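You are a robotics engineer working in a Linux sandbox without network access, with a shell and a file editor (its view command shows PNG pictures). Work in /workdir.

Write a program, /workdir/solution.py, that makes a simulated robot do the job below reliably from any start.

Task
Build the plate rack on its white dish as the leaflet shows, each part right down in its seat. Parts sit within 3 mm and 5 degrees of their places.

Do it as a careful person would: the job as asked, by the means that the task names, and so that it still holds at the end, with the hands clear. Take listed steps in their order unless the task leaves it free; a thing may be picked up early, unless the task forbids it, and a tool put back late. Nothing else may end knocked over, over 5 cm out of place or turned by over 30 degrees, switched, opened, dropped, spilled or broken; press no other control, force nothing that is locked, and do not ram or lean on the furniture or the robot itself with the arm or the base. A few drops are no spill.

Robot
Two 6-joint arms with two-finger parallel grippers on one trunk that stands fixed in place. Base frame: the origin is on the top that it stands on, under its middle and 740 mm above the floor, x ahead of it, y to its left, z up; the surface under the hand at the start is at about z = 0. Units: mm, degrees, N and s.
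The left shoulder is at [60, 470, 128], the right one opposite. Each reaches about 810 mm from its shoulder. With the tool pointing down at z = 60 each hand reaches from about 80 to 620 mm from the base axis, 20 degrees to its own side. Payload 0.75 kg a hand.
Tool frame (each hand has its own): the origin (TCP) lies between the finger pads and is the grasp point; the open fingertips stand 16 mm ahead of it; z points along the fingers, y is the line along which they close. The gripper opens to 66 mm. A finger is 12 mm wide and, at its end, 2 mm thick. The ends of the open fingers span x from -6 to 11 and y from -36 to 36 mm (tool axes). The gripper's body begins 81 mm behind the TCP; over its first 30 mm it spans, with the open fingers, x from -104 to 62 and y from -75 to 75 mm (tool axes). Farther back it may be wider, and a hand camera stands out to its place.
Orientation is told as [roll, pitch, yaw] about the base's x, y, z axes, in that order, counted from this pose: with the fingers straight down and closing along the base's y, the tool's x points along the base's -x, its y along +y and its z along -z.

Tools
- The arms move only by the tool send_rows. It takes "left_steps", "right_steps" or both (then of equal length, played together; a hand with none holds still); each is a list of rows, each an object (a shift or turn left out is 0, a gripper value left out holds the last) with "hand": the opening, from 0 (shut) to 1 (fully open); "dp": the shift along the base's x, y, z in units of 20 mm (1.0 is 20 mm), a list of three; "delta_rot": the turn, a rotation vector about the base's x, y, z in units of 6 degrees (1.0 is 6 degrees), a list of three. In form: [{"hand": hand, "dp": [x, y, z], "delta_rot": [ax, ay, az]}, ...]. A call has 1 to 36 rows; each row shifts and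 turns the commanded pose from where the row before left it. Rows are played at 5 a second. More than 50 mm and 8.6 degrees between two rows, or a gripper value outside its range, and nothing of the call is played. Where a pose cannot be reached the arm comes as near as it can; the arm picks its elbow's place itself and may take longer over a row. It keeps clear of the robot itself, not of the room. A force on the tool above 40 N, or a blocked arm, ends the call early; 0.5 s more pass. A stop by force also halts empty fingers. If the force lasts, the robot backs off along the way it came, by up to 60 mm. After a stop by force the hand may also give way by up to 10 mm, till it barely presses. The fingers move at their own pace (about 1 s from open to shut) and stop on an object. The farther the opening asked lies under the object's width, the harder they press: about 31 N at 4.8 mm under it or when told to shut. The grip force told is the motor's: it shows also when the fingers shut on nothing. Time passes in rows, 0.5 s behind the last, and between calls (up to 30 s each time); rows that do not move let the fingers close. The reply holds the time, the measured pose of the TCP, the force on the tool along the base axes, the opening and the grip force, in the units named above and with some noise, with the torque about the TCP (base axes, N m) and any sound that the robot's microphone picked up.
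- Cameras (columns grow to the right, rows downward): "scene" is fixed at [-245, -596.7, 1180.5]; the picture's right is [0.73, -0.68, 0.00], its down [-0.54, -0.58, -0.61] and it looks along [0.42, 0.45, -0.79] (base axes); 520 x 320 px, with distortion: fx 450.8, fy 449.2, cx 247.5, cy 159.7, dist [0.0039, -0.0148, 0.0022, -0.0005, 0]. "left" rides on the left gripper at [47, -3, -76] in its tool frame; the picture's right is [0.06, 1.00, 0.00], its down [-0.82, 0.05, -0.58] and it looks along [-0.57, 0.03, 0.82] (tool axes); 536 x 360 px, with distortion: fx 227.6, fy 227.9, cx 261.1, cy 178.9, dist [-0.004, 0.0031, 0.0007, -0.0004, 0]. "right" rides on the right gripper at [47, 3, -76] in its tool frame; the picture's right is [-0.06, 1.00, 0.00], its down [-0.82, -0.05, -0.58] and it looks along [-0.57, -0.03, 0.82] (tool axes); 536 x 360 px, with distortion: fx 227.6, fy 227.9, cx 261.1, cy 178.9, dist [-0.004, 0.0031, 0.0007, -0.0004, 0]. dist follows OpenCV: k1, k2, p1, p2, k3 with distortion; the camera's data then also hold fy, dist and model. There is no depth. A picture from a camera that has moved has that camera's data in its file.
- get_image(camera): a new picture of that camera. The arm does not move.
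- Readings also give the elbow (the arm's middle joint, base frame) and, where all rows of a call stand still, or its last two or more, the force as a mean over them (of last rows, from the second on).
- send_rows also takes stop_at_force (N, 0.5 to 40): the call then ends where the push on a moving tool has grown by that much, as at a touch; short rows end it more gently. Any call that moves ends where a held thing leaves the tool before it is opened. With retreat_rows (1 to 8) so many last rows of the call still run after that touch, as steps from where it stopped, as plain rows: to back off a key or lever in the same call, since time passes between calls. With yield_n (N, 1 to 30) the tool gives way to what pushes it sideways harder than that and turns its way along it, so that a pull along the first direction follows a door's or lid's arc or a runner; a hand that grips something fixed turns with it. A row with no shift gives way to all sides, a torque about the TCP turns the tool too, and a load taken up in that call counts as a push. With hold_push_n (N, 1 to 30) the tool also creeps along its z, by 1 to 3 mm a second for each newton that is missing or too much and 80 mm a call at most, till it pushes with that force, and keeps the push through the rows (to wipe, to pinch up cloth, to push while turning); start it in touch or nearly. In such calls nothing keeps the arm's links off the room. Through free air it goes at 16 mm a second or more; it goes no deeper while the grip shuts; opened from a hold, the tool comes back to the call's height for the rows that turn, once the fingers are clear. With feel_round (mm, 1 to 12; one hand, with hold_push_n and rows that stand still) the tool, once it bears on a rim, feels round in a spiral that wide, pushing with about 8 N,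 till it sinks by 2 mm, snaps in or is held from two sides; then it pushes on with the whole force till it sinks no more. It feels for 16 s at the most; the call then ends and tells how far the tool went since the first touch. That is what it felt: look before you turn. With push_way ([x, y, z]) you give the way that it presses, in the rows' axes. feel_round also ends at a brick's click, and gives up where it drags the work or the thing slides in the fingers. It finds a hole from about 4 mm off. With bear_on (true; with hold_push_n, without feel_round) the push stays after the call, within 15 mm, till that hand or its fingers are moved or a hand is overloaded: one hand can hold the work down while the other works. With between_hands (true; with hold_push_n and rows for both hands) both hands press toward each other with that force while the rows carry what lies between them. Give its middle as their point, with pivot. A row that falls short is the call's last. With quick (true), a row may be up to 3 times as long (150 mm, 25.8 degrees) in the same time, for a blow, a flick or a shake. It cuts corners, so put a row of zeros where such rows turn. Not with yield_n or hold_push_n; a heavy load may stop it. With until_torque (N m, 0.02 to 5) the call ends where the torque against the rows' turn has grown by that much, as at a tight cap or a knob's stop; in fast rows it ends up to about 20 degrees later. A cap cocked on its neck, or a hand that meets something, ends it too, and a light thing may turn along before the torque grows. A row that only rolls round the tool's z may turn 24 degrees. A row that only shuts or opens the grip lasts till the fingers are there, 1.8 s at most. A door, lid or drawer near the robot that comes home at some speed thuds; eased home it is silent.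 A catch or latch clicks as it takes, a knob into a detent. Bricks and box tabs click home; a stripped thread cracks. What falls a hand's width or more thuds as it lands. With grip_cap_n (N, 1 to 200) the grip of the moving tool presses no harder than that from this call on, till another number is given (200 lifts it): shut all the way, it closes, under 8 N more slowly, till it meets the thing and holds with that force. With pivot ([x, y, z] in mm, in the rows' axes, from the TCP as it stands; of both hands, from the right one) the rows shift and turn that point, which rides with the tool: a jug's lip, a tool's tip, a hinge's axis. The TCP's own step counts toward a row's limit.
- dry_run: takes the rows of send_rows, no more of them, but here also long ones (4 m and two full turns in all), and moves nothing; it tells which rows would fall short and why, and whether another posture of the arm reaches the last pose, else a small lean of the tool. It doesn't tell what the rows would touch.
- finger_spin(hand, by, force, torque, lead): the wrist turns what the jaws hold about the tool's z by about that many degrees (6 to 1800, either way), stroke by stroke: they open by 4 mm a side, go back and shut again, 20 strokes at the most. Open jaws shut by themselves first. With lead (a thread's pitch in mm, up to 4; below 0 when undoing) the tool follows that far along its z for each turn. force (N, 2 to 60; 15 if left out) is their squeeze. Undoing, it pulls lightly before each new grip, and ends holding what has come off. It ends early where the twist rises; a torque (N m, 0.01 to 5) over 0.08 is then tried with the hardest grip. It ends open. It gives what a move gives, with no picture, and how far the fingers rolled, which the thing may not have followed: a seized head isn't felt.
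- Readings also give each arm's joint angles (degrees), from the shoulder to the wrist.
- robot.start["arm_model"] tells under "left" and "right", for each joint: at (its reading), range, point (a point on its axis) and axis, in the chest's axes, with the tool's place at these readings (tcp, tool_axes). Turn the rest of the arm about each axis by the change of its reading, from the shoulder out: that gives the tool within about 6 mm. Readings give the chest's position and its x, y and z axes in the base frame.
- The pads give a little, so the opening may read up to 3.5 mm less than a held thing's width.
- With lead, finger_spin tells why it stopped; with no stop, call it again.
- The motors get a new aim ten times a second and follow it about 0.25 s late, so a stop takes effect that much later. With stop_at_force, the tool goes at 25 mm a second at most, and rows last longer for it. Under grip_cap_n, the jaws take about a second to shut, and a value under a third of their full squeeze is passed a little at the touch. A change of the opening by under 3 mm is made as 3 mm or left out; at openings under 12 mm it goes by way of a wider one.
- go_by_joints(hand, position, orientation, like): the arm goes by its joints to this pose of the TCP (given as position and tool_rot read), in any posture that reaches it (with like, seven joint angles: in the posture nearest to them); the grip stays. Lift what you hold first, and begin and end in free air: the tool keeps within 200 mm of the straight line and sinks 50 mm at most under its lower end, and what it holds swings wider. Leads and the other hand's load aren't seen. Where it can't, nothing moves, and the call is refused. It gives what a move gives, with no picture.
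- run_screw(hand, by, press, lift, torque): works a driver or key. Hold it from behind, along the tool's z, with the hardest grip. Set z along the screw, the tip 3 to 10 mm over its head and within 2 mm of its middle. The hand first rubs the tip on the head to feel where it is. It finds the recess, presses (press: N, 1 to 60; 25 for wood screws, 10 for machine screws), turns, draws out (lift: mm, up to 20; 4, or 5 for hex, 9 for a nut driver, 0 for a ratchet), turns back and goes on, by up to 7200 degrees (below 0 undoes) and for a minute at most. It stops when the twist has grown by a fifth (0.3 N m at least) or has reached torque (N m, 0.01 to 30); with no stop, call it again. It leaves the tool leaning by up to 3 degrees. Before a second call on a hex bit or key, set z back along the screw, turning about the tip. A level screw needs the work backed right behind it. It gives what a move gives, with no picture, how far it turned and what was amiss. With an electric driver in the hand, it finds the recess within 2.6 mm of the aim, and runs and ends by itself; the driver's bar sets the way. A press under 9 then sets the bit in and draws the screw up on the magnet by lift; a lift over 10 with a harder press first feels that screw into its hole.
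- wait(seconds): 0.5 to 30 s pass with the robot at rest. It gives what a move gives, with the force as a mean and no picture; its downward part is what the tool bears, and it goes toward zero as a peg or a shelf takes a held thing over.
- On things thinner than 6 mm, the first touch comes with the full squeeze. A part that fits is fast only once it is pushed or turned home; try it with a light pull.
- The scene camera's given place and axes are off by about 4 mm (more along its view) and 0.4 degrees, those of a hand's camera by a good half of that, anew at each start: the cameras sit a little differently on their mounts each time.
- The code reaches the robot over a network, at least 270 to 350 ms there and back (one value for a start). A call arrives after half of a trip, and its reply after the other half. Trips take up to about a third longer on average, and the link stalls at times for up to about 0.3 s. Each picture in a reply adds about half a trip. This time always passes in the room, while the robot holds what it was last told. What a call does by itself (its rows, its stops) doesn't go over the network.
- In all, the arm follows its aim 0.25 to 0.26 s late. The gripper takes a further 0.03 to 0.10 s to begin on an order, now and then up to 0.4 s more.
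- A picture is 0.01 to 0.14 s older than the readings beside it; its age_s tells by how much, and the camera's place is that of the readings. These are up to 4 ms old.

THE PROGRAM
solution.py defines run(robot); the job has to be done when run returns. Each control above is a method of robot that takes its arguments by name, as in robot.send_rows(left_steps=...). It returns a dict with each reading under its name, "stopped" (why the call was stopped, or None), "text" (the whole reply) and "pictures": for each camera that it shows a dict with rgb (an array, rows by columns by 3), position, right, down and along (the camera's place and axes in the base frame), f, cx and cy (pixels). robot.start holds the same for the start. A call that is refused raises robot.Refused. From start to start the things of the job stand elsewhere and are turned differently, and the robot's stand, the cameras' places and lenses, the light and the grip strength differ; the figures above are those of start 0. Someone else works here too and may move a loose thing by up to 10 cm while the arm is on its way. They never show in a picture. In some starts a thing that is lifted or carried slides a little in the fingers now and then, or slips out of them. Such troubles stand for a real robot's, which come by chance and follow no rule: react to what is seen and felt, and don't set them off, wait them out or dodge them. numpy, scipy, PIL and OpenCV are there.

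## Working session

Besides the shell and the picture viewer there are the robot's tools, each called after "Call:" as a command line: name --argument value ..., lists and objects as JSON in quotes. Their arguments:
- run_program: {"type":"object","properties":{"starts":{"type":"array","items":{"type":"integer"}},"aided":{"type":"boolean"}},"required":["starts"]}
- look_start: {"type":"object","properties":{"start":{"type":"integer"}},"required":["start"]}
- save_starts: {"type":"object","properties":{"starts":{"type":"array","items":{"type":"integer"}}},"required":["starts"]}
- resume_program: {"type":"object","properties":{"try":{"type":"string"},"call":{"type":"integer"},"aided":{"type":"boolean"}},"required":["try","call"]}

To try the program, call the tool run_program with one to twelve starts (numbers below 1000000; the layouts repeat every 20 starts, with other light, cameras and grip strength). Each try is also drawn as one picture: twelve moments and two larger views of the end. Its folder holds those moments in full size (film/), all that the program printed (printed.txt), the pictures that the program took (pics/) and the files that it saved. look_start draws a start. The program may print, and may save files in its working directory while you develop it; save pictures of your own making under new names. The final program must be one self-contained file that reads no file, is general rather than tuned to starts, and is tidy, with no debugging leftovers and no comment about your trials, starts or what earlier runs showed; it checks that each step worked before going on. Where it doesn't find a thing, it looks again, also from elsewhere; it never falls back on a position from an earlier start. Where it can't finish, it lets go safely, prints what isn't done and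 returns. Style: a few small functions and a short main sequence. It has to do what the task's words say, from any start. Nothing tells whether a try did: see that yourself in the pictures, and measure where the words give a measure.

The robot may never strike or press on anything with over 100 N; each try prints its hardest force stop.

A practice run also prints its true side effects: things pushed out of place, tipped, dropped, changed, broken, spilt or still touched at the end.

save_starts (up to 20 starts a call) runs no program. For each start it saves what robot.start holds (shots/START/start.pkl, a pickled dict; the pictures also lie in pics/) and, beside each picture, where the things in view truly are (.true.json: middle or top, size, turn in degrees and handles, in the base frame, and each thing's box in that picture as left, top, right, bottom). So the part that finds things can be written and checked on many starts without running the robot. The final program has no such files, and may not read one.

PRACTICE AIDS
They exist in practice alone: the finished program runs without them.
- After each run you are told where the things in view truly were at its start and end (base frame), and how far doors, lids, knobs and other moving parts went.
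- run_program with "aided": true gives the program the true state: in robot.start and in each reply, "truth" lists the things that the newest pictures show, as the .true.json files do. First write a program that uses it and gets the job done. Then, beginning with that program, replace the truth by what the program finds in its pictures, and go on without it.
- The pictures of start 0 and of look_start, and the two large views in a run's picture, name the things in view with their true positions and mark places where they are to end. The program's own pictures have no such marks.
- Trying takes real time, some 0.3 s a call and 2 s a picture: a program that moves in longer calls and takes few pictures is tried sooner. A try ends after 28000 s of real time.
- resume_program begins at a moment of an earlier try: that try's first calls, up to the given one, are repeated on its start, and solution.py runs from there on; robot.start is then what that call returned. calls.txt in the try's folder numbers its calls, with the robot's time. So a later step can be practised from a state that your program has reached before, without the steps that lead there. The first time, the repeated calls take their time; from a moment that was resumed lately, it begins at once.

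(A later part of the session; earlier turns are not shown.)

```bash
cd /workdir && cat src/da_seats.py src/e_scene.py
```

```text
# ---------------------------------------------------------------- seats and grips

SLENDER = ("hoop", "peg", "divider")
WEIGHTS = dict(bar=0.08, rail=0.09, hoop=0.06, peg=0.01, cup=0.08, divider=0.02)
FEET = {kind: np.array([(-x, 0, 0), (x, 0, 0)], float)
        for kind, x in dict(bar=95, rail=100, hoop=46, peg=0, cup=65, divider=24.5).items()}


@lru_cache
def turns_of(kind):
    """The turns that leave a part as it was."""
    flips = [at()] + [at(z=SHAPES[kind].size[2], roll=180)] * (kind in ("peg", "divider"))
    return [flip @ at(yaw=yaw) for flip in flips for yaw in range(0, 360, 45 if kind == "peg" else 180)]


def upright(kind, T):
    return max((T @ turn)[2, 2] for turn in turns_of(kind)) > 0.9


class Seat:
    """Where a part can be set: its x axis runs between two points of what bears it, and it sinks in so deep."""

    def __init__(self, kind, depth, *ends, offset=np.eye(4)):
        self.kind, self.depth, self.ends, self.offset = kind, depth, ends, offset
        self.part, self.setbacks = None, 0

    @classmethod
    def on(cls, fixture, kind, depth, offset):
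        return cls(kind, depth, (fixture, (-1, 0, 0)), (fixture, (1, 0, 0)), offset=offset)

    def bearers(self):
        return [bearer.part if isinstance(bearer, Seat) else bearer for bearer, _ in self.ends]

    def place(self):
        a, b = (apply(bearer.T, np.array(point)) for bearer, (_, point) in zip(self.bearers(), self.ends))
        return at(*(a + b) / 2, yaw=np.degrees(np.arctan2(*(b - a)[1::-1]))) @ self.offset

    def overlook(self):
        """The height from which the camera sees this seat past a held part."""
        return self.depth + 22 if self.kind in SLENDER else 85

    def fixture(self):
        bearer = self.bearers()[0]
        return bearer.seat.fixture() if bearer.seat else bearer

    def turn_for(self, part):
        """Of the ways round that a part can have in this seat, the nearest to the one that it has now."""
        return min(turns_of(self.kind), key=lambda turn: np.linalg.norm((self.place() @ turn - part.world())[:3, :3]))

    def miss(self, part):
        """How far a part's feet and middle are beside and above their places in this seat, at the most."""
        points = np.vstack([FEET[self.kind], part.shape.size * (0, 0, 0.5)])
        offsets = apply(part.world(), points) - apply(self.place() @ self.turn_for(part), points)
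        return np.linalg.norm(offsets[:, :2], axis=1).max(), offsets[:, 2].max()

    def check(self):
        """Frees the seat and raises Trouble unless its part has been seen to sit well."""
        part, (beside, above) = self.part, self.miss(self.part)
        LOG('  check', self.kind, round(beside, 1), round(above, 1), self.part.hits, 'lean', round(np.degrees(np.arccos(min(1, abs(part.T[2, 2])))), 1))
        lean, slack = np.degrees(np.arccos(min(1, abs(part.T[2, 2])))), 0.4 * self.setbacks
        if not part.hits or max(beside, above) > 2.8 + slack or lean > (1.5 if self.kind == "hoop" else 4) + slack:
            part.unseat()
            raise Trouble(f"the {self.kind} is {max(beside, above):.1f} mm and {lean:.1f} degrees off its seat"
                          if part.hits else f"the {self.kind} is not seen in its seat")


def rack_seats(dish):
    """All seats in the leaflet's order; like parts go from the far side of the arm that sets them."""
    bars = [Seat.on(dish, "bar", 8, at(0, y, DISH_FLOOR)) for y in BAR_FRAMES]
    rails = [Seat("rail", 24, *[(bar, (x, 0, 16)) for bar in bars]) for x in (-BAR_NOTCH, BAR_NOTCH)]
    hoops = [Seat("hoop", 20.5, *[(rail, (x, 0, 15.5)) for rail in rails]) for x in RAIL_HOLES]
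    pegs = [Seat("peg", 20, *[(bar, (x + side, 0, 20)) for side in (-1, 1)])
            for bar in bars[::-1] for x in (BAR_HOLE, -BAR_HOLE)]
    cup = Seat.on(dish, "cup", 8, at(0, CUP_FRAME, DISH_FLOOR))
    divider = Seat("divider", 81.5, (cup, (0, -25, 3.5)), (cup, (0, 25, 3.5)))
    return bars + rails + hoops + pegs + [cup, divider]


Grip = namedtuple("Grip", "tool width for_fallen", defaults=[False])


def upright_grips(width, height, shifts, leans):
    return [Grip(pointing_down(x, 0, height, pitch=lean), width) for x in shifts for lean in leans]


def lying_grips(kind, lie, width, spots, leans):
    """Grips for a fallen part that lean toward +x of its resting place, so that the hand can stand it up."""
    return [Grip(inv(lie @ resting(kind, 90)) @ at(*spot, pitch=lean) @ pointing_down(yaw=yaw), width, True)
            for spot in spots for lean in leans for yaw in (180, 0)]


def turning_grips(kind, shift):
    """Grips for a block on its side or upside down, this far off its middle, to stand it on its end."""
    _, width, tall = SHAPES[kind].size
    spot = inv(resting(kind, 180)) @ at(shift, 0, tall - 11, pitch=30)
    upside_down = [Grip(spot @ pointing_down(yaw=yaw), width, True) for yaw in (180, 0)]
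    on_its_side = [lying_grips(kind, at(yaw=yaw), tall, [(shift + 5, 0, 22.5)], [30]) for yaw in (0, 180)]
    return upside_down + (sum(on_its_side, []) if tall < FULL_OPENING else [])


TOP_AHEAD = at(yaw=90)
GRIPS = {
    "bar": upright_grips(18, 29, (0, -20, 20), (-10, -20, -30)) + upright_grips(18, 39, (0, -20, 20), [-20])
    + upright_grips(18, 29, [0], [30]) + turning_grips("bar", 64),
    "rail": upright_grips(16, 24, (0, -25), (-20, -30, -40)) + upright_grips(16, 34, (0, -25), [-30])
    + upright_grips(16, 24, [0], [30]) + turning_grips("rail", 60),
    "hoop": [Grip(pointing_down(0, 0, 96, roll=-25) @ at(z=-10), 5.8)]
    + lying_grips("hoop", TOP_AHEAD, 5.8, [(32, -46, 14), (32, 46, 14)], (35, 45)),
    "peg": upright_grips(10, 82, [0], (-10, 0, -20)) + lying_grips("peg", TOP_AHEAD, 10, [(32, 0, 14)], (35, 45)),
    "cup": [Grip(pointing_down(x, y, 76), 2.75) for x in (-22, 22) for y in (-26.6, 26.6)]
    + upright_grips(56, 64, [0], (0, -35, 35)) + turning_grips("cup", 30)
    + lying_grips("cup", TOP_AHEAD, 2.75, [(39, -63.6, 32), (39, 63.6, 32)], [45]),
    "divider": upright_grips(4, 91, [0], (0, -15)) + lying_grips("divider", TOP_AHEAD, 49, [(35, 0, 14)], (35, 45)),
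}


# ---------------------------------------------------------------- what is known of the scene

GOOD_MATCH = 0.2
LEAST_EVIDENCE = {"hoop": 15, "peg": 12, "divider": 12, "divider stand": 25}
FIXTURES = ["dish", *STANDS]
OUT_OF_THE_WAY = at(z=-1000)


class Thing:
    """A part or a fixture; its pose T is in the base frame, or in the tool frame of the arm that holds it."""

    def __init__(self, kind, slot):
        self.kind, self.shape, self.slot = kind, SHAPES[kind], slot
        self.T, self.holder, self.seat, self.lost = OUT_OF_THE_WAY @ at(300), None, None, True
        self.hits, self.samples, self.matched = 0, 0, False

    def world(self):
        return self.holder.tool() @ self.T if self.holder else self.T

    def twists(self, size):
        """How the thing moves with each number of the filter's state."""
        matrix = self.holder.twists(self.holder.q, size) if self.holder else np.zeros((6, size))
        matrix[:, self.slot] += adjoint(self.world())
        return matrix

    def doubt(self, amount):
        """The covariance of a slip between the fingers, a lean in the seat or a shift on the table, of about 1 mm."""
        if self.holder:
            slide, roll = (0.15 * amount, max(amount, 0.7)) if self.kind == "hoop" else (amount, 0.2 * amount)
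            return spread((amount, 0.1 * amount, slide), (roll, 1.5 * amount, 0.2 * amount), inv(self.T) @ PADS)
        if self.kind in SLENDER and self.T[2, 2] > 0.9:
            return spread(amount / 4, amount * np.array([0.8, 0.4, 0.2]))
        middle = pose(self.shape.size * (0, 0, 0.5), self.T[:3, :3].T)
        return spread(amount * np.array([1, 1, 0.3]), amount * np.array([0.3, 0.3, 1]), middle)

    def overlaps(self, shape, T):
        return (box_distance(apply(inv(self.world()) @ T, shape.edges[:, :3]), self.shape.boxes) < 2).mean() > 0.3

    def correct(self, change):
        if not self.lost:
            self.T = self.T @ pose_of(change)

    def unseat(self):
        if self.seat:
            self.seat.part, self.seat = None, None

    def lose(self):
        self.unseat()
        self.lost = True


class Scene:
    """The Kalman filter over both arms' errors and all things' poses."""

    def __init__(self, robot, kinds):
        self.arms = [Arm(robot, side, slice(36 * k, 36 * k + 36)) for k, side in enumerate(("left", "right"))]
        self.things = [Thing(kind, slice(72 + 6 * k, 78 + 6 * k)) for k, kind in enumerate(kinds)]
        self.dish, self.size = self.things[0], 72 + 6 * len(kinds)
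        self.cov = np.diag(np.r_[np.tile(ARM_DOUBT.ravel(), 2), np.ones(6 * len(kinds))] ** 2)
        self.rack, self.stands, self.board = rack_seats(self.dish), [], OUT_OF_THE_WAY
        for stand in self.things:
            kind, depth, places = STANDS.get(stand.kind, (None, 0, []))
            for part, place in zip([part for part in self.things if part.kind == kind], places):
                part.seat = Seat.on(stand, kind, depth, place)
                part.seat.part = part
                self.stands.append(part.seat)

    def known(self, *but):
        return [thing for thing in self.things if not thing.lost and thing not in but]

    def borne_by(self, fixture):
        """The parts that sit in a fixture, or in those parts, from the lowest up."""
        return [seat.part for seat in self.stands + self.rack if seat.part and seat.fixture() is fixture]

    def lose_if_gone(self, fixture):
        """Raises Trouble if the last picture should have shown much of a fixture and its parts, but did not."""
        group = [fixture] + self.borne_by(fixture)
        if sum(thing.samples * (-2 if thing.matched else 1) for thing in group) > 100:
            for thing in group:
                thing.lost = True
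            raise Trouble(f"the {fixture.kind} is not seen where it was")

    def seats(self, kind):
        return [seat for seat in self.stands + self.rack if seat.kind == kind and None not in seat.bearers()]

    def put(self, thing, T, doubt, moves_with=None, holder=None):
        """Gives a thing a new pose, whose error is that of another thing plus a doubt."""
        link = adjoint(inv(T)) @ moves_with.twists(self.size) if moves_with else np.zeros((6, self.size))
        rows = link @ self.cov
        self.cov[thing.slot], self.cov[:, thing.slot] = rows, rows.T
        self.cov[thing.slot, thing.slot] = rows @ link.T + doubt
        thing.T, thing.holder, thing.lost, thing.hits = T, holder, False, 0

    def put_in(self, part, seat):
        """Takes a part to be in this seat, with all the play that it has there."""
        height, lean = (0.2, (2, 1, 0.4)) if part.kind in SLENDER else (0.8, 0.3)
        self.put(part, seat.place(), spread((0.7, 0.6, height), lean), seat.bearers()[0])
        seat.part, part.seat = part, seat

    def loosen(self, thing, amount):
        self.cov[thing.slot, thing.slot] += thing.doubt(amount)
        thing.hits = 0

    def drift(self, arm, keep, scale=1.0):
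        """Lets the part of an arm's error that its model doesn't explain fade to this share, and adds a new one."""
        numbers = np.arange(self.size)[arm.slot].reshape(6, 6)[DRIFT]
        arm.error[DRIFT] *= keep
        self.cov[numbers] *= keep
        self.cov[:, numbers] *= keep
        self.cov[numbers, numbers] += (1 - keep ** 2) * (scale * ARM_DOUBT[DRIFT]) ** 2

    def seen_moving(self, view, things):
        """How things seem to move in a view, each in its own frame, with each number of the state."""
        camera = view.arm.twists(view.q, self.size, camera=True)
        return np.vstack([adjoint(inv(thing.world())) @ (thing.twists(self.size) - camera) for thing in things])

    def fuse(self, H, prior, twist, information):
        """Spreads a fitted twist, which had this prior covariance, over the whole state."""
        gain = self.cov @ H.T
        change = gain @ np.linalg.solve(prior, twist)
        self.cov -= gain @ np.linalg.solve(np.eye(len(prior)) + information @ prior, information) @ gain.T
        self.cov = (self.cov + self.cov.T) / 2
        for member in self.arms + self.things:
            member.correct(change[member.slot])

    def placed(self, view, things):
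        into_camera = inv(view.camera())
        return [(thing.shape, into_camera @ thing.world()) for thing in things]

    def samples_in(self, view, thing):
        return len(visible_edges(view, *self.placed(view, [thing])[0], self.placed(view, self.known(thing)))[0])

    def update(self, view, group, least=GOOD_MATCH):
        """Corrects the state by those of these things that match the picture; False if none does."""
        if not group:
            return False
        H = self.seen_moving(view, group)
        prior = H @ self.cov @ H.T + np.kron(np.eye(len(group)), spread(0.12, 0.06))
        twist, information, grades, _ = match(view, self.placed(view, group), prior,
                                              self.placed(view, self.known(*group)))
        if grades.min() < least:
            return self.update(view, [thing for thing, value in zip(group, grades) if value >= least], least)
        self.fuse(H, prior, twist, information)
        for thing in group:
            thing.hits, thing.matched = thing.hits + 1, True
        return True

    def observe(self, view, things):
        """Takes in a picture: first the things that are well known, all together, then each of the others."""
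        arm, told = view.arm, view.arm.chain(view.q)[0]
        way = np.linalg.norm(step_between(arm.last_seen_from, told) * (1, 1, 1, 200, 200, 200))
        arm.last_seen_from = told
        self.drift(arm, np.exp(-(way + 1) / 100))
        for thing in things:
            thing.matched, thing.samples = False, self.samples_in(view, thing)
        things = sorted([thing for thing in things if thing.samples >= 12], key=lambda thing: -thing.samples)
        steady = [thing for thing in things if thing.hits >= 2 and not thing.holder]
        if not self.update(view, steady) and sum(thing.samples for thing in steady) > 100:
            self.drift(arm, 0, 4)
            self.update(view, steady, 1.3 * GOOD_MATCH)
        for thing in things:
            if thing not in steady:
                self.update(view, [thing])

    def tried(self, view, thing, T, doubt, shape=None):
        """Fits a thing to a picture from a guess, and changes nothing; gives the evidence for it and its pose."""
        twist, _, grades, counts = match(view, [(shape or thing.shape, inv(view.camera()) @ T)], doubt,
                                         self.placed(view, self.known(thing)))
        return (grades[0] - GOOD_MATCH) * counts[0], T @ pose_of(twist)

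    def follow_slip(self, view, part):
        """Tries out ways for a held part to have slid, turned or rolled, and enters one that fits clearly better."""
        pads, now = part.holder.tool() @ PADS, part.world()
        down = unit(pads[2, :3] * (-1, 0, -1))
        gain, slips = 1.35, [at(*depth * down, pitch=turn) for depth, turn in product((0, 9, 18), (-12, 0, 12))]
        if part.kind == "hoop":
            gain, slips = 1.1, slips[:3] + [at(roll=turn) for turn in (-12, -8, -4, 4, 8, 12)]
        fits = [self.tried(view, part, pads @ slip @ inv(pads) @ now, part.doubt(2.5)) for slip in slips]
        merit, T = max([(0, now)] + [fit for fit in fits if (fit[1] @ inv(now) @ pads - pads)[2, 3] < 2], key=first)
        play = spread((0.7, 0.3, 0.7), (0.6, 1, 0.6), inv(part.T) @ PADS)
        if merit > gain * (max(self.tried(view, part, now, play)[0], 0) + 1.8):
            self.put(part, inv(part.holder.tool()) @ T, part.doubt(1.5), holder=part.holder)

    def guesses(self, view, thing, shape, attitudes):
        """Where a picture seems to show a thing, apart from the known ones: score, pose and view."""
        hulls = [apply(T, np.array(list(product(*box)))) for other, T in self.placed(view, self.known(thing))
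                 for box in other.boxes]
        free = view.free_of([hull for hull in hulls if hull[:, 2].min() > 20], 2)
        return [(*guess, view) for attitude in attitudes for guess in likely_poses(view, shape, attitude, free)]

    def detect(self, thing, views, attitudes, places=()):
        """Searches pictures for a thing at these places and wherever it may rest, and enters it if it is found."""
        shape = thing.shape
        for part in self.borne_by(thing):
            shape = shape.plus(part.shape, inv(thing.T) @ part.seat.place())
        guesses = [guess for view in views for guess in self.guesses(view, thing, shape, attitudes)]
        guesses = sorted(guesses, key=first, reverse=True)[:10] + list(product([0], places, views))
        rivals = self.known(thing, *[bearer for seat in self.seats(thing.kind) for bearer in seat.bearers()])
        best = (LEAST_EVIDENCE.get(thing.kind, 40), None, None)
        for _, T, view in guesses:
            merit, T = self.tried(view, thing, T, spread(4, (4, 4, 3), pose((0, 0, 0), T[:3, :3].T)), shape)
            if merit > 0 and not any(other.overlaps(shape, T) for other in rivals):
                merit += sum(self.tried(other, thing, T, spread(4, 1.5), shape)[0] for other in views if other is not view)
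                LOG('  guess', thing.kind, round(_, 2), round(merit), T)
                best = max(best, (merit, T, view), key=first)
        if best[2]:
            self.adopt(thing, *best[1:], views)
        return best[2] is not None

    def adopt(self, thing, T, view, views):
        """Enters a thing that seems to be at T in one view, and refines its pose by all the views."""
        if thing.kind not in FIXTURES:
            self.put(thing, T, spread(30, 10))
        elif thing.lost:
            level = at(*T[:2, 3], BOARD_TOP, yaw=np.degrees(np.arctan2(T[1, 0], T[0, 0])))
            self.put(thing, level, spread((30, 30, 0.2), (0.03, 0.03, 8)))
        H, noise = self.seen_moving(view, [thing]), spread(3, 1.5)
        prior = H @ self.cov @ H.T
        self.fuse(H, prior, prior @ np.linalg.solve(prior + noise, twist_of(inv(thing.T) @ T)), np.linalg.inv(noise))
        for other in sorted(views, key=lambda other: (other is not view, -self.samples_in(other, thing))):
            self.observe(other, [thing])
```

```bash
cd /workdir && cat src/f_moves.py
```

```text
# ---------------------------------------------------------------- moving about and looking

PARKED = (240, 440, 280, 0, 10, 0)
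LOOKOUTS = [(300, 100, 220, 0, 20, 0), (280, 320, 240, 0, 18, 0), (470, 320, 220, 0, 20, 0),
            (470, 160, 175, 0, 0, -90), (470, 400, 220, 0, 10, -90), (290, 420, 230, 0, 15, -90)]
RACK_LOOKOUTS = [(300, 100, 220, 0, 20, 0), (270, 10, 220, 0, 15, 0)]


def on_board(x, y):
    """Whether points are over the board, whose frame is that of the dish as it first stands on it."""
    return (abs(x - 40) <= 160) & (abs(y) <= 430)


def box_points(*spans):
    return np.mgrid[[slice(low, high + 1, 20) for low, high in spans]].reshape(3, -1).T


def furniture_points():
    """Points on walls and leaflet, and 5 mm under the tops of dish, board and table, in the board's frame."""
    x, y = np.mgrid[-250:381:10, -600:601:10].reshape(2, -1)
    outside = np.maximum(abs(x) - 105, abs(y) - 175)
    tops = np.select([outside < 0, outside < 10, on_board(x, y)], [DISH_FLOOR, 14, 0], -BOARD_TOP)
    along, up = np.mgrid[-210:221:10, -16:320:10].reshape(2, -1)
    room = box_points((-250, 420), (WALL, WALL), (0, 440)), box_points((420, 420), (-600, WALL), (0, 440))
    return np.vstack([np.c_[x, y, tops - 5], np.c_[229 + 0.6 * up, along, up], *room])


FURNITURE = furniture_points()


def obstacles(scene, *but):
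    """Points on the furniture and on all things, also on those that were not where they had last been seen."""
    things = [thing for thing in scene.things if not thing.holder and thing not in (scene.dish, *but)]
    return np.vstack([apply(scene.board, FURNITURE)] + [apply(thing.T, thing.shape.edges[::2, :3]) for thing in things])


def clearance(points, tool, opening, held=None):
    """How near the points come to the hand at this pose and to what it holds; 30 if all are farther off."""
    nearest = 30.0
    for T, boxes in [(tool, hand_boxes(opening))] + ([(tool @ held.T, held.shape.boxes)] if held else []):
        local = apply(inv(T), points)
        near = ((local > boxes[:, :, 0].min(axis=0) - 30) & (local < boxes[:, :, 1].max(axis=0) + 30)).all(axis=1)
        nearest = min(nearest, box_distance(local[near], boxes).min(initial=30))
    return nearest


def joint_path(arm, *stops):
    """Readings from each stop to the next, one a row, at an easy pace."""
    path = []
    for a, b in zip(stops, stops[1:]):
        step = step_between(arm.chain(a)[0], arm.chain(b)[0])
        rows = max(np.linalg.norm(step[:3]) / 24, np.degrees(np.linalg.norm(step[3:])) / 5,
                   np.degrees(np.abs(b - a).max()) / 5)
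        path += [a + part * (b - a) for part in eased(int(rows) + 3)] if rows > 0.05 else [b]
    return path


def lifted(arm, q, height):
    """The readings for the tool straight above where it is at q: at this height, or as near as the arm can go."""
    T = arm.tool(q)
    solutions = (arm.solve(raised(T, lift), 0, q) for lift in np.arange(height - T[2, 3], 0, -15))
    return next((higher for higher in solutions if higher is not None), q)


def travel(scene, arm, goal, lowest=0):
    """Goes up, across and down to the goal, only as high as is needed to stay clear of everything."""
    end, points, best = arm.solve(goal, margin=0), obstacles(scene), (-1, [])
    if end is None:
        raise Trouble(f"the {arm.side} arm cannot reach that place")
    for height in np.arange(max(lowest, min(arm.tool()[2, 3], goal[2, 3])), 400, 20):
        stops = [lifted(arm, arm.q, height), lifted(arm, end, height)]
        if arm.tool(sum(stops) / 2)[2, 3] < height - 30:
            stops.insert(1, lifted(arm, sum(stops) / 2, height))
        room = min(clearance(points, arm.tool(q), arm.opening, arm.held) for q in joint_path(arm, *stops))
        if room > best[0] + 1:
            best = (room, stops)
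        if room > 20:
            break
    LOG('  travel room', round(best[0]), 'height', round(height), len(best[1]))
    if best[0] < 4:
        raise Trouble(f"there is no free way for the {arm.side} arm")
    arm.follow(joint_path(arm, arm.q, *best[1], end))


def on_side(arm, x, y, z, roll, pitch, yaw):
    """A tool pose that is given for the left arm, mirrored for the right one."""
    side = 1 if arm.side == "left" else -1
    return pointing_down(x, side * y, z, side * roll, pitch, side * yaw)


def park(scene, arm):
    goal = on_side(arm, *PARKED)
    if np.linalg.norm(arm.tool()[:3, 3] - goal[:3, 3]) > 60:
        travel(scene, arm, goal, 200)


def make_way(scene, arm):
    """Gets the other arm out of this one's way."""
    for other in scene.arms:
        if other is not arm:
            park(scene, other)


def lookouts(arms, places):
    return [(arm, on_side(arm, *place)) for arm in arms for place in places]


def glance(scene, arm):
    view = arm.picture()
    scene.observe(view, scene.known())
    return view


def views_from(scene, spots):
    """Takes in a picture from each of these (arm, tool pose) that is free and within reach."""
    views = []
    for arm, goal in spots:
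        if arm.solve(goal, margin=0) is not None and clearance(obstacles(scene), goal, FULL_OPENING) > 20:
            try:
                make_way(scene, arm)
                travel(scene, arm, goal, 190)
                views.append(glance(scene, arm))
            except Trouble as trouble:
                print(f"A view is left out: {trouble}.")
    return views


def find(scene, thing, views=(), arms=()):
    """Searches these pictures for a thing, then new ones from other places, the nearest to its last place first."""
    spots = sorted(lookouts(arms or scene.arms, LOOKOUTS), key=lambda spot: np.linalg.norm((spot[1] - thing.T)[:2, 3]))
    spots = [(arm, at(*RANDOM.uniform(-25, 25, 2)) @ goal) for arm, goal in spots * 3]
    near = [] if views else [glance(scene, arm) for arm in scene.arms]
    places = [thing.T] + [seat.place() for seat in scene.seats(thing.kind) if not seat.part]
    places = [T for T in places if T[2, 3] > -20]
    lies = [raised(resting(thing.kind, *lie), z) for lie in LIES.get(thing.kind, []) for z in (BOARD_TOP, 0)]
    while not (scene.detect(thing, views, lies[:1] or [at(z=BOARD_TOP)], places) or scene.detect(thing, views, lies[1:])):
        if not spots:
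            raise Impasse(f"the {thing.kind} is not found")
        views, spots = near + views_from(scene, spots[:4]), spots[4:]
    for part in scene.borne_by(thing):
        scene.put_in(part, part.seat)


def survey(scene):
    """Finds the dish with each arm, then the stands with their parts, then the loose parts."""
    views = views_from(scene, lookouts(scene.arms, LOOKOUTS))
    for arm in scene.arms:
        find(scene, scene.dish, [view for view in views if view.arm is arm], [arm])
    scene.board = scene.dish.T
    for thing in scene.things:
        if thing.lost:
            find(scene, thing, views)
    for view in views:
        scene.observe(view, [seat.part for seat in scene.stands])


def look(scene, arm, part, shift):
    """Takes in a picture, which has to show a part that may have shifted by about this much, or else its seat."""
    if part.holder and arm.opening < EMPTY:
        raise Trouble(f"the {part.kind} has left the fingers")
    view = arm.picture()
    if part.holder:
        scene.follow_slip(view, part)
    scene.loosen(part, shift)
    scene.observe(view, scene.known())
    if not any(thing.matched for thing in [part] + (part.seat.bearers() if part.seat else [])):
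        scene.loosen(part, 5)
        if not scene.update(view, [part], 1.2 * GOOD_MATCH):
            if part.seat:
                scene.lose_if_gone(part.seat.fixture())
            if not part.holder:
                part.lose()
            raise Trouble(f"the {part.kind} is not seen where it should be")
```

```bash
cd /workdir && cat src/g_skills.py
```

```text
# ---------------------------------------------------------------- choosing a move

Move = namedtuple("Move", "arm part take_turn grip seat set_turn")


def withdrawal(shape, in_hand):
    """How far the tool has to go back for its fingertips to be clear of a part that is at this pose in it."""
    points = apply(in_hand, shape.edges[:, :3])
    return 28 - points[abs(points[:, 0]) < 20, 2].min(initial=10)


def roomiest(points, tool, width):
    """The most room that the fingers can have round this width and among these points, and the opening for it."""
    return max((min((opening - width) / 2, *(clearance(points, tool @ at(z=-back), opening) for back in (0, 20))),
                opening) for opening in np.minimum(width + np.array([16, 12, 8]), FULL_OPENING))


def easiest_turn(arm, kind, T, grip, points, lift):
    """The cost and the turn for gripping a part that is at T; the cost is infinite if there is no way."""
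    best, back = (np.inf, None), at(z=-withdrawal(SHAPES[kind], inv(grip.tool)) - 20)
    for turn in turns_of(kind):
        tool = T @ turn @ grip.tool
        q = arm.solve(tool) if tool[2, 2] < -0.42 else None
        if q is not None and all(arm.solve(away, seed=q) is not None for away in (raised(tool, lift), tool @ back)):
            room = roomiest(points, tool, grip.width)[0]
            if room > 1.5:
                best = min(best, (0.7 * (8 - room) + 0.5 * abs(q[5]) + abs(q[3]) + 4 * max(0, 1 - q[2]), turn), key=first)
    return best


def plan(scene, parts, seat, source=None):
    """The easiest move that brings one of these parts from its place, or from a source seat, into the seat."""
    best, kind = (np.inf, None), seat.kind
    for (rank, grip), arm in product(enumerate(GRIPS[kind]), scene.arms):
        cost = 0.5 * rank + seat.setbacks * RANDOM.random()
        if cost < best[0]:
            set_cost, set_turn = easiest_turn(arm, kind, seat.place(), grip, obstacles(scene, *parts), seat.overlook())
            for part in parts if cost + set_cost < best[0] else []:
                T = source.place() if source else part.T
                if not (grip.for_fallen and upright(kind, T)):
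                    take_cost, take_turn = easiest_turn(arm, kind, T, grip, obstacles(scene, part), LIFT)
                    move = Move(arm, part, take_turn, grip, seat, set_turn)
                    best = min(best, (cost + set_cost + take_cost, move), key=first)
    return best[1]


def rests(scene, kind):
    """Free places on the board where a block can be stood, upright or on its end, for a new grip."""
    shape, points = SHAPES[kind], apply(inv(scene.board), obstacles(scene))
    for x, y, yaw in RANDOM.uniform((-100, -400, 0), (180, 400, 360), (0 if kind in SLENDER else 5000, 3)):
        T = at(x, y, yaw=yaw) @ resting(kind, 0, RANDOM.choice([0, 90]))
        if (on_board(*apply(T, shape.edges[:, :3]).T[:2]).all()
                and box_distance(apply(inv(T), points[points[:, 2] > 0]), shape.boxes).min() > 45):
            yield Seat.on(scene.dish, kind, 0, inv(scene.dish.T) @ scene.board @ T)


def next_move(scene, seat):
    """A move into this seat; or else to a halfway place from where there is one; or else a quarter turn upright."""
    done = scene.rack[:scene.rack.index(seat)]
    parts = [part for part in scene.known() if part.kind == seat.kind and part.seat not in done]
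    parts = [part for part in parts if not part.seat and np.linalg.norm((part.T - seat.place())[:2, 3]) < 70] or parts
    move, righting = plan(scene, parts, seat), None
    if move:
        return move
    free = [other for other in scene.seats(seat.kind)[::-1] if not other.part and other is not seat]
    for halfway in chain(free, islice(rests(scene, seat.kind), 200)):
        move = plan(scene, parts, halfway)
        if move and plan(scene, [move.part], seat, halfway):
            return move
        if move and halfway.place()[2, 2] > move.part.T[2, 2] + 0.5:
            righting = move
    if not righting:
        raise Trouble(f"no arm can bring a {seat.kind} to its seat")
    return righting


# ---------------------------------------------------------------- taking and setting parts

LIFT = 48
NUDGES = [(0, 0), (0, 0), (0, 1.2), (0, -1.2), (1.5, 0.6), (-1.5, -0.6), (1.5, -1.2), (-1.5, 1.2)]


def approach(scene, move):
    """Brings the open fingers round a part, by sight."""
    arm, part, hold = move.arm, move.part, move.take_turn @ move.grip.tool
    clear = withdrawal(part.shape, inv(hold))
    make_way(scene, arm)
    arm.set_opening(FULL_OPENING)
    travel(scene, arm, part.T @ hold @ at(z=-clear - 20))
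    look(scene, arm, part, 0.7 if part.seat else 2)
    arm.move = move
    arm.set_opening(roomiest(obstacles(scene, part), part.T @ hold, move.grip.width)[1])
    for back in (clear, 0):
        arm.settle(part.T @ hold @ at(z=-back), within=1.3)
        look(scene, arm, part, 0.3)
    arm.settle(part.T @ hold, within=1.3)


def grasp(scene, move):
    """Shuts the fingers on a part, whose own frame is then turned to suit the grip, and notes where it was."""
    arm, part, grip = move.arm, move.part, move.grip
    arm.close()
    if arm.opening < EMPTY or abs(arm.opening - grip.width + 1.5) > 3:
        raise Trouble(f"the fingers shut to {arm.opening} mm on the {part.kind}")
    misses = [(seat.depth, *seat.miss(part)) for seat in scene.seats(part.kind)]
    sunk = max([0] + [depth - above for depth, beside, above in misses if beside < 8])
    arm.origin = Seat.on(scene.dish, part.kind, sunk, inv(scene.dish.T) @ part.T @ move.take_turn)
    off = twist_of(inv(arm.tool()) @ part.T @ move.take_turn @ grip.tool) * (1, 0, 1, part.kind == "hoop", 1, 0)
    LOG('  grasp off', off[:3], np.degrees(off[3:]), 'op', arm.opening)
    part.unseat()
    scene.put(part, pose_of(off) @ inv(grip.tool), spread(0.5, 0.5, grip.tool), holder=arm)
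    arm.held, arm.load = part, WEIGHTS[part.kind]


def lift(scene, arm):
    """Lifts the held part free and checks that it is still held well."""
    part = arm.held
    arm.slide(raised(arm.tool(), max(LIFT, arm.origin.depth + 20)), speed=6)
    look(scene, arm, part, 1.3)
    slip = twist_of(inv(PADS) @ part.T @ arm.move.grip.tool @ PADS)
    if np.linalg.norm(slip[:3]) > 10 or np.linalg.norm(slip[3:]) > np.radians(12):
        raise Trouble(f"the {part.kind} has slipped in the fingers")


def over(seat, turn, part, height, nudge=(0, 0)):
    """The tool pose that holds a part this high over its seat."""
    return at(*nudge, height) @ seat.place() @ turn @ inv(part.T)


def line_up(scene, arm, seat, turn, nudge):
    """Brings the feet of the held part down to just over their places, by sight."""
    part = arm.held
    for height in (14, 8):
        arm.slide(over(seat, turn, part, seat.depth + height, nudge))
        look(scene, arm, part, 0.2)
    arm.sink_to(over(seat, turn, part, seat.depth + 4, nudge), apply(part.T, FEET[part.kind]))


def lower(arm, goal):
    """Lowers the tool till it is at the goal, sinks no more or bears on something."""
    for _ in range(4):
        before = arm.tool()[2, 3]
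        arm.slide(goal, speed=2.5)
        LOG('  lower', (arm.tool()[:3, 3] - goal[:3, 3]), arm.push)
        if arm.tool()[2, 3] - goal[2, 3] < 1.2 or before - arm.tool()[2, 3] < 0.8 or arm.push > 5:
            return


def thread_in(arm, seat, turn, nudge):
    """Lowers the held part in short steps, and no farther once it bears on something."""
    for depth in np.arange(2, min(seat.depth - 2, 18), 3.5):
        arm.slide(over(seat, turn, arm.held, seat.depth - depth, nudge), speed=2.5)
        LOG('entered', depth, np.round(seat.miss(arm.held), 1), arm.push)
        if arm.push > 4:
            return
    lower(arm, over(seat, turn, arm.held, 0.7))


def press_in(arm, seat, turn):
    """Feels for a block's way in as long as that gets it deeper, and presses it home."""
    part, above = arm.held, np.inf
    while seat.depth and 3.5 < seat.miss(part)[1] < above - 2:
        above = seat.miss(part)[1]
        arm.feel_down()
        LOG('felt', np.round(seat.miss(part), 1))
    if seat.miss(part)[1] < 3.5:
        lower(arm, over(seat, turn, part, -1.5))


def insert(scene, arm, seat, turn):
    """Brings the held part over a seat, lines it up by sight and lowers it in."""
    part = arm.held
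    travel(scene, arm, over(seat, turn, part, seat.overlook()))
    look(scene, arm, part, 1)
    if seat in scene.rack:
        scene.lose_if_gone(scene.dish)
    if clearance(obstacles(scene), over(seat, turn, part, 0), arm.opening) < 0.5:
        raise Trouble(f"the {part.kind} is held so that the hand has no room at its seat")
    for nudge in NUDGES:
        line_up(scene, arm, seat, turn, nudge)
        thread_in(arm, seat, turn, nudge)
        if part.kind not in SLENDER:
            press_in(arm, seat, turn)
        look(scene, arm, part, 1)
        LOG('after lower', np.round(seat.miss(part), 1))
        if seat.miss(part)[1] < max(5, seat.depth / 4):
            return
        arm.slide(raised(arm.tool(), max(5, seat.depth + 22 - seat.miss(part)[1])))
        scene.drift(arm, 0, 2.5)
        look(scene, arm, part, 1.5)
    raise Trouble(f"the {part.kind} does not go into its seat")


def cage(arm, seated):
    """Lets a hoop come to rest between barely open fingers, clear of the one that would tip it as they open."""
    arm.set_opening(9.0)
    for _ in range(5):
        aside = (inv(arm.tool()) @ seated @ PADS)[1, 3] + 0.6
        LOG('  cage', round(aside, 1), arm.opening)
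        if abs(aside) < 0.8:
            break
        arm.slide(arm.tool() @ at(y=aside))
    arm.send([{}] * 3)


def let_go(scene, arm):
    """Opens the fingers as far as there is room, and backs away."""
    part, width = arm.move.part, arm.move.grip.width
    if arm.held:
        scene.put(part, part.world(), spread(1, 1), part)
    arm.held, arm.load, arm.move = None, 0.0, None
    arm.set_opening(roomiest(obstacles(scene, part), arm.tool(), width)[1])
    arm.slide(arm.tool() @ at(z=-withdrawal(part.shape, inv(arm.tool()) @ part.T) - 20))
    arm.set_opening(FULL_OPENING)


def carry_out(scene, move):
    """Takes a part, sets it upright in its seat, lets go and looks whether it sits well."""
    arm, part, seat = move.arm, move.part, move.seat
    approach(scene, move)
    beside, above = seat.miss(part)
    grasp(scene, move)
    if beside > 6 or above > 3:
        lift(scene, arm)
        insert(scene, arm, seat, move.set_turn)
    seated = over(seat, seat.turn_for(part), part, 0)
    if part.kind == "hoop":
        cage(arm, seated)
    else:
        arm.settle(raised(seated, arm.tool()[2, 3] - seated[2, 3]), within=2.5)
    let_go(scene, arm)
    scene.put_in(part, seat)
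    look(scene, arm, part, 0)
    if seat in scene.rack:
        seat.check()


def free_hand(scene, arm):
    """After a setback: puts back what is still held, or else lowers it till it touches, and lets go."""
    part = arm.move.part
    if arm.held:
        arm.close()
        try:
            if arm.opening >= EMPTY:
                insert(scene, arm, arm.origin, at())
        except Trouble:
            if arm.opening >= EMPTY:
                arm.touch_down(280, 4, 12)
    fell = arm.held and arm.opening < EMPTY
    try:
        let_go(scene, arm)
    finally:
        part.lose()
        part.T = OUT_OF_THE_WAY @ part.T if fell else part.T


# ---------------------------------------------------------------- the job

THINGS = (["dish", "hoop stand", "peg stand", "cup"] + ["rail", "bar"] * 2 + ["divider stand", "divider"]
          + ["hoop"] * 6 + ["peg"] * 4)


def recover(scene):
    """Frees the hands, and looks for all parts whose place is no longer known."""
    for arm in scene.arms:
        if arm.move:
            free_hand(scene, arm)
    for thing in scene.things:
        if thing.lost:
            find(scene, thing)


def fill(scene, seat):
    """Makes moves till the seat has its part, trying anew after each setback."""
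    for _ in range(10 - seat.setbacks):
        if seat.part:
            return
        try:
            recover(scene)
            carry_out(scene, next_move(scene, seat))
        except Trouble as trouble:
            print(f"Setback: {trouble}.")
            seat.setbacks += 1
    if not seat.part:
        raise Impasse(f"a {seat.kind} could not be set")


def inspect(scene):
    """Looks the rack over from both sides, and frees each seat whose slender part no longer sits well."""
    seats = [seat for seat in scene.rack if seat.part and seat.kind in SLENDER]
    for seat in seats:
        scene.put_in(seat.part, seat)
    views_from(scene, lookouts(scene.arms, RACK_LOOKOUTS))
    for seat in seats:
        try:
            seat.check()
        except Trouble as trouble:
            print(f"Setback: {trouble}.")
            seat.setbacks += 1


def build(scene):
    """Fills the seats in the leaflet's order, with an inspection after each kind of slender part."""
    for kind in SLENDER:
        last = max(k for k, seat in enumerate(scene.rack) if seat.kind == kind)
        while not all(seat.part for seat in scene.rack[:last + 1]):
            for seat in scene.rack[:last + 1]:
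                fill(scene, seat)
            inspect(scene)


def finish(scene):
    """Frees the hands, moves them clear and tells what isn't done."""
    for arm in sorted(scene.arms, key=lambda arm: not arm.move):
        try:
            if arm.move:
                free_hand(scene, arm)
            park(scene, arm)
        except Trouble as trouble:
            print(f"The {arm.side} arm is not parked: {trouble}.")
    undone = [seat.kind for seat in scene.rack if not seat.part or seat.part.lost or max(seat.miss(seat.part)) > 3]
    print("Not in its seat: " + ", ".join(undone) + "." if undone else "The rack is built.")


def LOG(*a):
    pass


def run(robot):
    scene = Scene(robot, THINGS)
    try:
        survey(scene)
        build(scene)
    except (Trouble, Impasse, robot.Refused) as trouble:
        print(f"Giving up: {trouble}.")
    finish(scene)
```

```bash
cd /workdir && cat src/z_debug.py inj.py build.py sub.py u8.py; cat lg.sh
```

```text
import pickle, traceback, time, os, sys, json
np.set_printoptions(suppress=True, linewidth=220, precision=1)
import warnings; warnings.filterwarnings('ignore', 'Gimbal')
class Rec:
    def __init__(s, robot): s.r = robot; s.start = robot.start; s.Refused = robot.Refused; s.n = 0; s.log = []; s.truth = robot.start.get('truth'); s.clock = 0
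    def __getattr__(s, name):
        f = getattr(s.r, name)
        def g(**kw):
            out = f(**kw); s.n += 1
            o = {k: v for k, v in out.items() if k not in ('pictures', 'text')}
            o['pictures'] = {c: {k: v for k, v in p.items() if k != 'rgb'} for c, p in out.get('pictures', {}).items()}
            if out.get('stopped') or 'sound' in out.get('text', '') or 'heard' in out.get('text', ''): LOG('!!', out.get('stopped'), [l for l in out['text'].splitlines() if 'sound' in l or 'heard' in l])
            s.log.append((name, kw, o)); s.clock = out.get('clock', s.clock)
            if name == 'get_image': s.truth = out.get('truth')
            return out
        return g
    def __reduce__(s): return (dict, ())
import types
_m = types.ModuleType('prog'); sys.modules['prog'] = _m
for _c in (Scene, Thing, Arm, Shape, Seat, View, Grip, Move): _c.__module__ = 'prog'; setattr(_m, _c.__name__, _c)
REC = None; LF = None; DS = []
def LOG(*a):
    print('%4d %5.0f' % (REC.n, REC.clock), *[show(x) if getattr(x, 'shape', 0) == (4, 4) else x for x in a], file=LF, flush=True)
def show(T): return np.r_[T[:3, 3], Rotation.from_matrix(T[:3, :3]).as_euler('xyz', degrees=True)].round(1)
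def overlay(scene, view, s=2):
    m = cv2.resize(np.clip(view.image ** .8 * 230, 0, 255).astype(np.uint8), None, fx=s, fy=s, interpolation=cv2.INTER_CUBIC)
    C = inv(view.camera()); placed = {t: (t.shape, C @ t.world()) for t in scene.known()}; out = {}
    for t in placed:
        e = visible_edges(view, *placed[t], [p for k, p in placed.items() if k is not t])
        if len(e[0]) < 1: continue
        off, su = edges_across(view, *e[:5], 3); q = (su * np.exp(-.5 * (off / .8) ** 2)).max(1); out[t] = (len(q), q.mean())
        for (u, w), c in zip(e[0], q): cv2.circle(m, (int((u + .5) * s), int((w + .5) * s)), 1, (0, 255, 0) if c > .2 else (255, 0, 255), -1)
    return m, out
NAMES = dict(bar='cross bar', rail='long rail', hoop='plate hoop', peg='glass peg', cup='cutlery cup', divider='cup divider')
def true_of(scene, t):
    tr = REC.truth
    if not tr or t.kind not in NAMES: return ''
    tr = tr['things'] if isinstance(tr, dict) else tr
    D = at(305.5, 0, 16) @ inv(scene.dish.T); c = apply(D @ t.world(), t.shape.size * (0, 0, .5))
    c0 = [x for x in tr if x['name'] == NAMES[t.kind]]
    if not c0: return ''
    x = min(c0, key=lambda x: np.linalg.norm(c - x['centre']))
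    return 'true %s yaw %s tilt %s err %s' % (np.array(x['centre']), x['yaw'], x['tilt'], (c - x['centre']).round(1))
LAST = []
_picture = Arm.picture
def _pic(arm): LAST[:] = [_picture(arm)]; return LAST[0]
Arm.picture = _pic
def report(scene, part=None, shift=0):
    v = LAST.pop(); arm = v.arm
    m, out = overlay(scene, v); cv2.putText(m, str(REC.n), (8, 30), 0, 1, (255, 255, 0), 2)
    cv2.imwrite('ov_%04d.jpg' % REC.n, m[:, :, ::-1], [1, 88])
    LOG('look', arm.side[0], show(arm.tool()), 'op', arm.opening, ' '.join('%s%s:%d/%.2f' % (t.kind[:3], '' if t.matched else '?', *x) for t, x in out.items() if x[0] > 40 or t is part))
    if part: LOG('    ', part.kind, 'held' if part.holder else '', show(part.T), 'dish:', show(inv(scene.dish.T) @ part.world()), true_of(scene, part))
    DS.append(dict(n=REC.n, shift=shift, lens={k: x for k, x in v.lens.items() if k != 'rgb'}, side=arm.side, opening=arm.opening, tool=arm.tool(), mount=arm.mount(), white=arm.white,
                   things=[(t.kind, t.world(), t.holder is arm, t is part, t.matched) for t in scene.known()], truth=REC.truth))
_look = look
def look(scene, arm, part, shift):
    LAST.clear()
    try: return _look(scene, arm, part, shift)
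    finally:
        if LAST: report(scene, part, shift)
_views_from = views_from
def views_from(scene, spots):
    out = []
    for spot in spots:
        LAST.clear(); out += _views_from(scene, [spot])
        if LAST and not scene.dish.lost: report(scene)
    return out
def logged(name):
    f = globals()[name]
    def g(*a, **k):
        LOG('>', name)
        try: return f(*a, **k)
        except Trouble as e: LOG('TROUBLE in', name, e); raise
    globals()[name] = g
for _n in ('approach', 'grasp', 'lift', 'insert', 'let_go', 'free_hand', 'find', 'inspect', 'next_move'): logged(_n)
_carry_out = carry_out
def carry_out(scene, move):
    LOG('=== move', move.seat.kind, scene.rack.index(move.seat) if move.seat in scene.rack else show(move.seat.place()), move.arm.side, 'grip', [g is move.grip for g in GRIPS[move.seat.kind]].index(True))
    try: return _carry_out(scene, move)
    except Trouble as e: LOG('SETBACK', e); raise
_recover = recover
def recover(scene):
    if not any(a.move for a in scene.arms): pickle.dump(scene, open('snap_%04d.pkl' % REC.n, 'wb'))
    return _recover(scene)
_run = run
RESUME = None
def run(robot):
    global REC, LF
    REC = Rec(robot); LF = open('log.txt', 'w'); t0 = time.process_time()
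    try:
        if RESUME:
            scene = pickle.load(open(RESUME, 'rb')); REC.n = int(RESUME[-8:-4])
            for a in scene.arms: a.robot = REC
            if not hasattr(scene, 'board'): scene.board = scene.dish.T
            for t in scene.things: t.shape = SHAPES[t.kind]
            for a in scene.arms: a.push = 0
            try: globals().get('experiment', build)(scene)
            except (Trouble, Impasse) as e: print('Giving up', e)
            finish(scene)
        else: _run(REC)
    except Exception as e:
        LOG(traceback.format_exc()); print('EXC', REC.n, repr(e))
    finally:
        pickle.dump(REC.log, open('rec.pkl', 'wb')); pickle.dump(DS, open('ds.pkl', 'wb')); print('calls', REC.n, 'clock', REC.clock, 'cpu', round(time.process_time() - t0))


# staged drops (practice only)
PLAN = {}; ARMED = []; COUNT = {}
_follow = Arm.follow
def _fol(arm, path):
    if not ARMED: return _follow(arm, path)
    part = ARMED.pop(); _follow(arm, path[:max(2, int(part * len(path)))])
    LOG('!! STAGED DROP', arm.held.kind, show(arm.held.world())); print('staged drop', arm.held.kind, REC.n)
    arm.set_opening(min(66, arm.opening + 12)); arm.close()
    raise Trouble('the held thing left the tool')
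Arm.follow = _fol
def staged(name):
    f = globals()[name]
    def g(scene, arm, *a):
        k = arm.held.kind
        if name == 'lift': COUNT[k] = COUNT.get(k, 0) + 1
        if k in PLAN and PLAN[k][:2] == (COUNT[k], name): ARMED.append(PLAN.pop(k)[2])
        return f(scene, arm, *a)
    globals()[name] = g
staged('lift'); staged('insert')
CHANCES = dict(hoop=(.6, 6), peg=(1, 6), cup=(.25, 1), divider=(.7, 1))
def build(scene):
    rng = np.random.default_rng(int(abs(sum(REC.start['left_position'])) * 10))
    for k, (p, n) in CHANCES.items():
        if rng.random() < p:
            ph = 'lift' if rng.random() < .4 else 'insert'
            PLAN[k] = (int(rng.integers(1, n + 1)), ph, rng.uniform(.7, 1) if ph == 'lift' else rng.uniform(.1, 1))
    LOG('PLAN', PLAN)
    for seat in scene.rack:
        if None in seat.bearers(): continue
        try: fill(scene, seat)
        except Impasse as e:
            LOG('IMPASSE', e); print('IMPASSE', REC.n, e)
            for a in scene.arms:
                if a.move: free_hand(scene, a)
            for t in scene.things:
                if t.lost: t.lost, t.T = False, OUT_OF_THE_WAY
    inspect(scene)
import glob,sys
parts=sorted(glob.glob('/workdir/src/[a-y]*_*.py'))
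s=''.join(open(p).read() for p in parts).rstrip()+'\n'
open('/workdir/prog.py','w').write(s)
if len(sys.argv)>1:
    if sys.argv[1]=='debug': s+='\n\n'+open('/workdir/src/z_debug.py').read()
    if len(sys.argv)>2: s=s.replace('RESUME = None','RESUME = %r'%('/workdir/runs/%s/snap_%04d.pkl'%(sys.argv[2],int(sys.argv[3]))))
    open('/workdir/solution.py','w').write(s)
print(len(s.splitlines()),'lines')
import glob
def sub(*args,n=1):
    a,b=args[-2:]
    fs=[p for p in sorted(glob.glob('/workdir/src/*.py')) if a in open(p).read() and (len(args)==2 or p.split('/')[-1].startswith(args[0]+'_'))]
    assert len(fs)==1,(fs,a)
    s=open(fs[0]).read(); assert n!=1 or s.count(a)==1,('many',fs,a); open(fs[0],'w').write(s.replace(a,b))
from u2 import *
import json
def layout(s):
    sc=pickle.load(open('v/sc0.pkl','rb'));tr=json.load(open(f'shots/{s}/pics/000_scene.true.json'))['things']
    sc.dish.T=sc.board=at(305.5,0,16)
    g=lambda n:[x for x in tr if x['name']==n]
    K=lambda k:[t for t in sc.things if t.kind==k]
    for k,n,dy in (('bar','cross bar',0),('rail','long rail',0),('cup','cutlery cup',-90)):
        assert len(g(n))==len(K(k)),(s,k)
        for t,x in zip(K(k),g(n)): t.T=at(*x['centre'],yaw=x['yaw']+dy)@at(z=-t.shape.size[2]/2)
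    for k,n in (('hoop','plate hoop'),('peg','glass peg'),('divider','cup divider')):
        c=np.array([x['centre'] for x in g(n)]);st=K(k+' stand')[0];assert len(c)==len(K(k)),(s,k)
        yaw=g(n)[0]['yaw']+(90 if k=='hoop' else 0)
        if k=='peg': d=c[c[:,1].argmax()]-c[c[:,1].argmin()];yaw=np.degrees(np.arctan2(d[1],d[0]))
        st.T=at(*c.mean(0)[:2],16,yaw=yaw)
        for p in K(k): p.T=p.seat.place()
    return sc
out=[]
def mv2(scene,move):
    part,seat=move.part,move.seat;a=part.T@move.take_turn@move.grip.tool
    out.append('%s%s%s%d/%.0f'%(seat.kind[0],scene.rack.index(seat) if seat in scene.rack else 'R',move.arm.side[0],[g is move.grip for g in GRIPS[seat.kind]].index(True),roomiest(obstacles(scene,part),a,move.grip.width)[0]))
    part.unseat();part.T=seat.place();seat.part,part.seat=part,seat
prog.carry_out=mv2
if __name__=='__main__':
  for s in sys.argv[1:]:
    out.clear()
    try:
        sc=layout(s)
        for seat in sc.rack:
            while not seat.part: mv2(sc,next_move(sc,seat))
    except (Trouble,AssertionError) as e: out.append(repr(e))
    print(s,' '.join(out),flush=True)
#!/bin/bash
# lg.sh run from to : compact log (S=1 shows settles, L=1 shows look scores)
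grep -v -e '^  File' -e '^    ' runs/$1/log.txt | awk -v a=${2:-0} -v b=${3:-99999} '$1>=a && $1<=b' | { [ -n "$S" ] && cat || grep -v ' settle '; } | { [ -n "$L" ] && cat || sed -e 's/\( op [0-9.]*\) .*/\1/'; } | sed -e 's/  */ /g' -e 's/\[ /[/g' -e 's/; the commanded pose is now the measured one//' -e 's/the left tool went since the first touch//' -e "s/'hold_push_n': 9, 'push_way': .0, 0, -1., //" -e 's/^ //' -e 's/\. / /g' -e 's/\.\]/]/g' | awk '/ look /{if(p)print p; p=$0; next} {if(p && ($3 ~ /^(hoop|peg|bar|rail|cup|divider)$/)){$1="";$2="";print p $0; p=""} else {if(p)print p; p=""; print}} END{if(p)print p}' | cut -c1-${W:-210}
```

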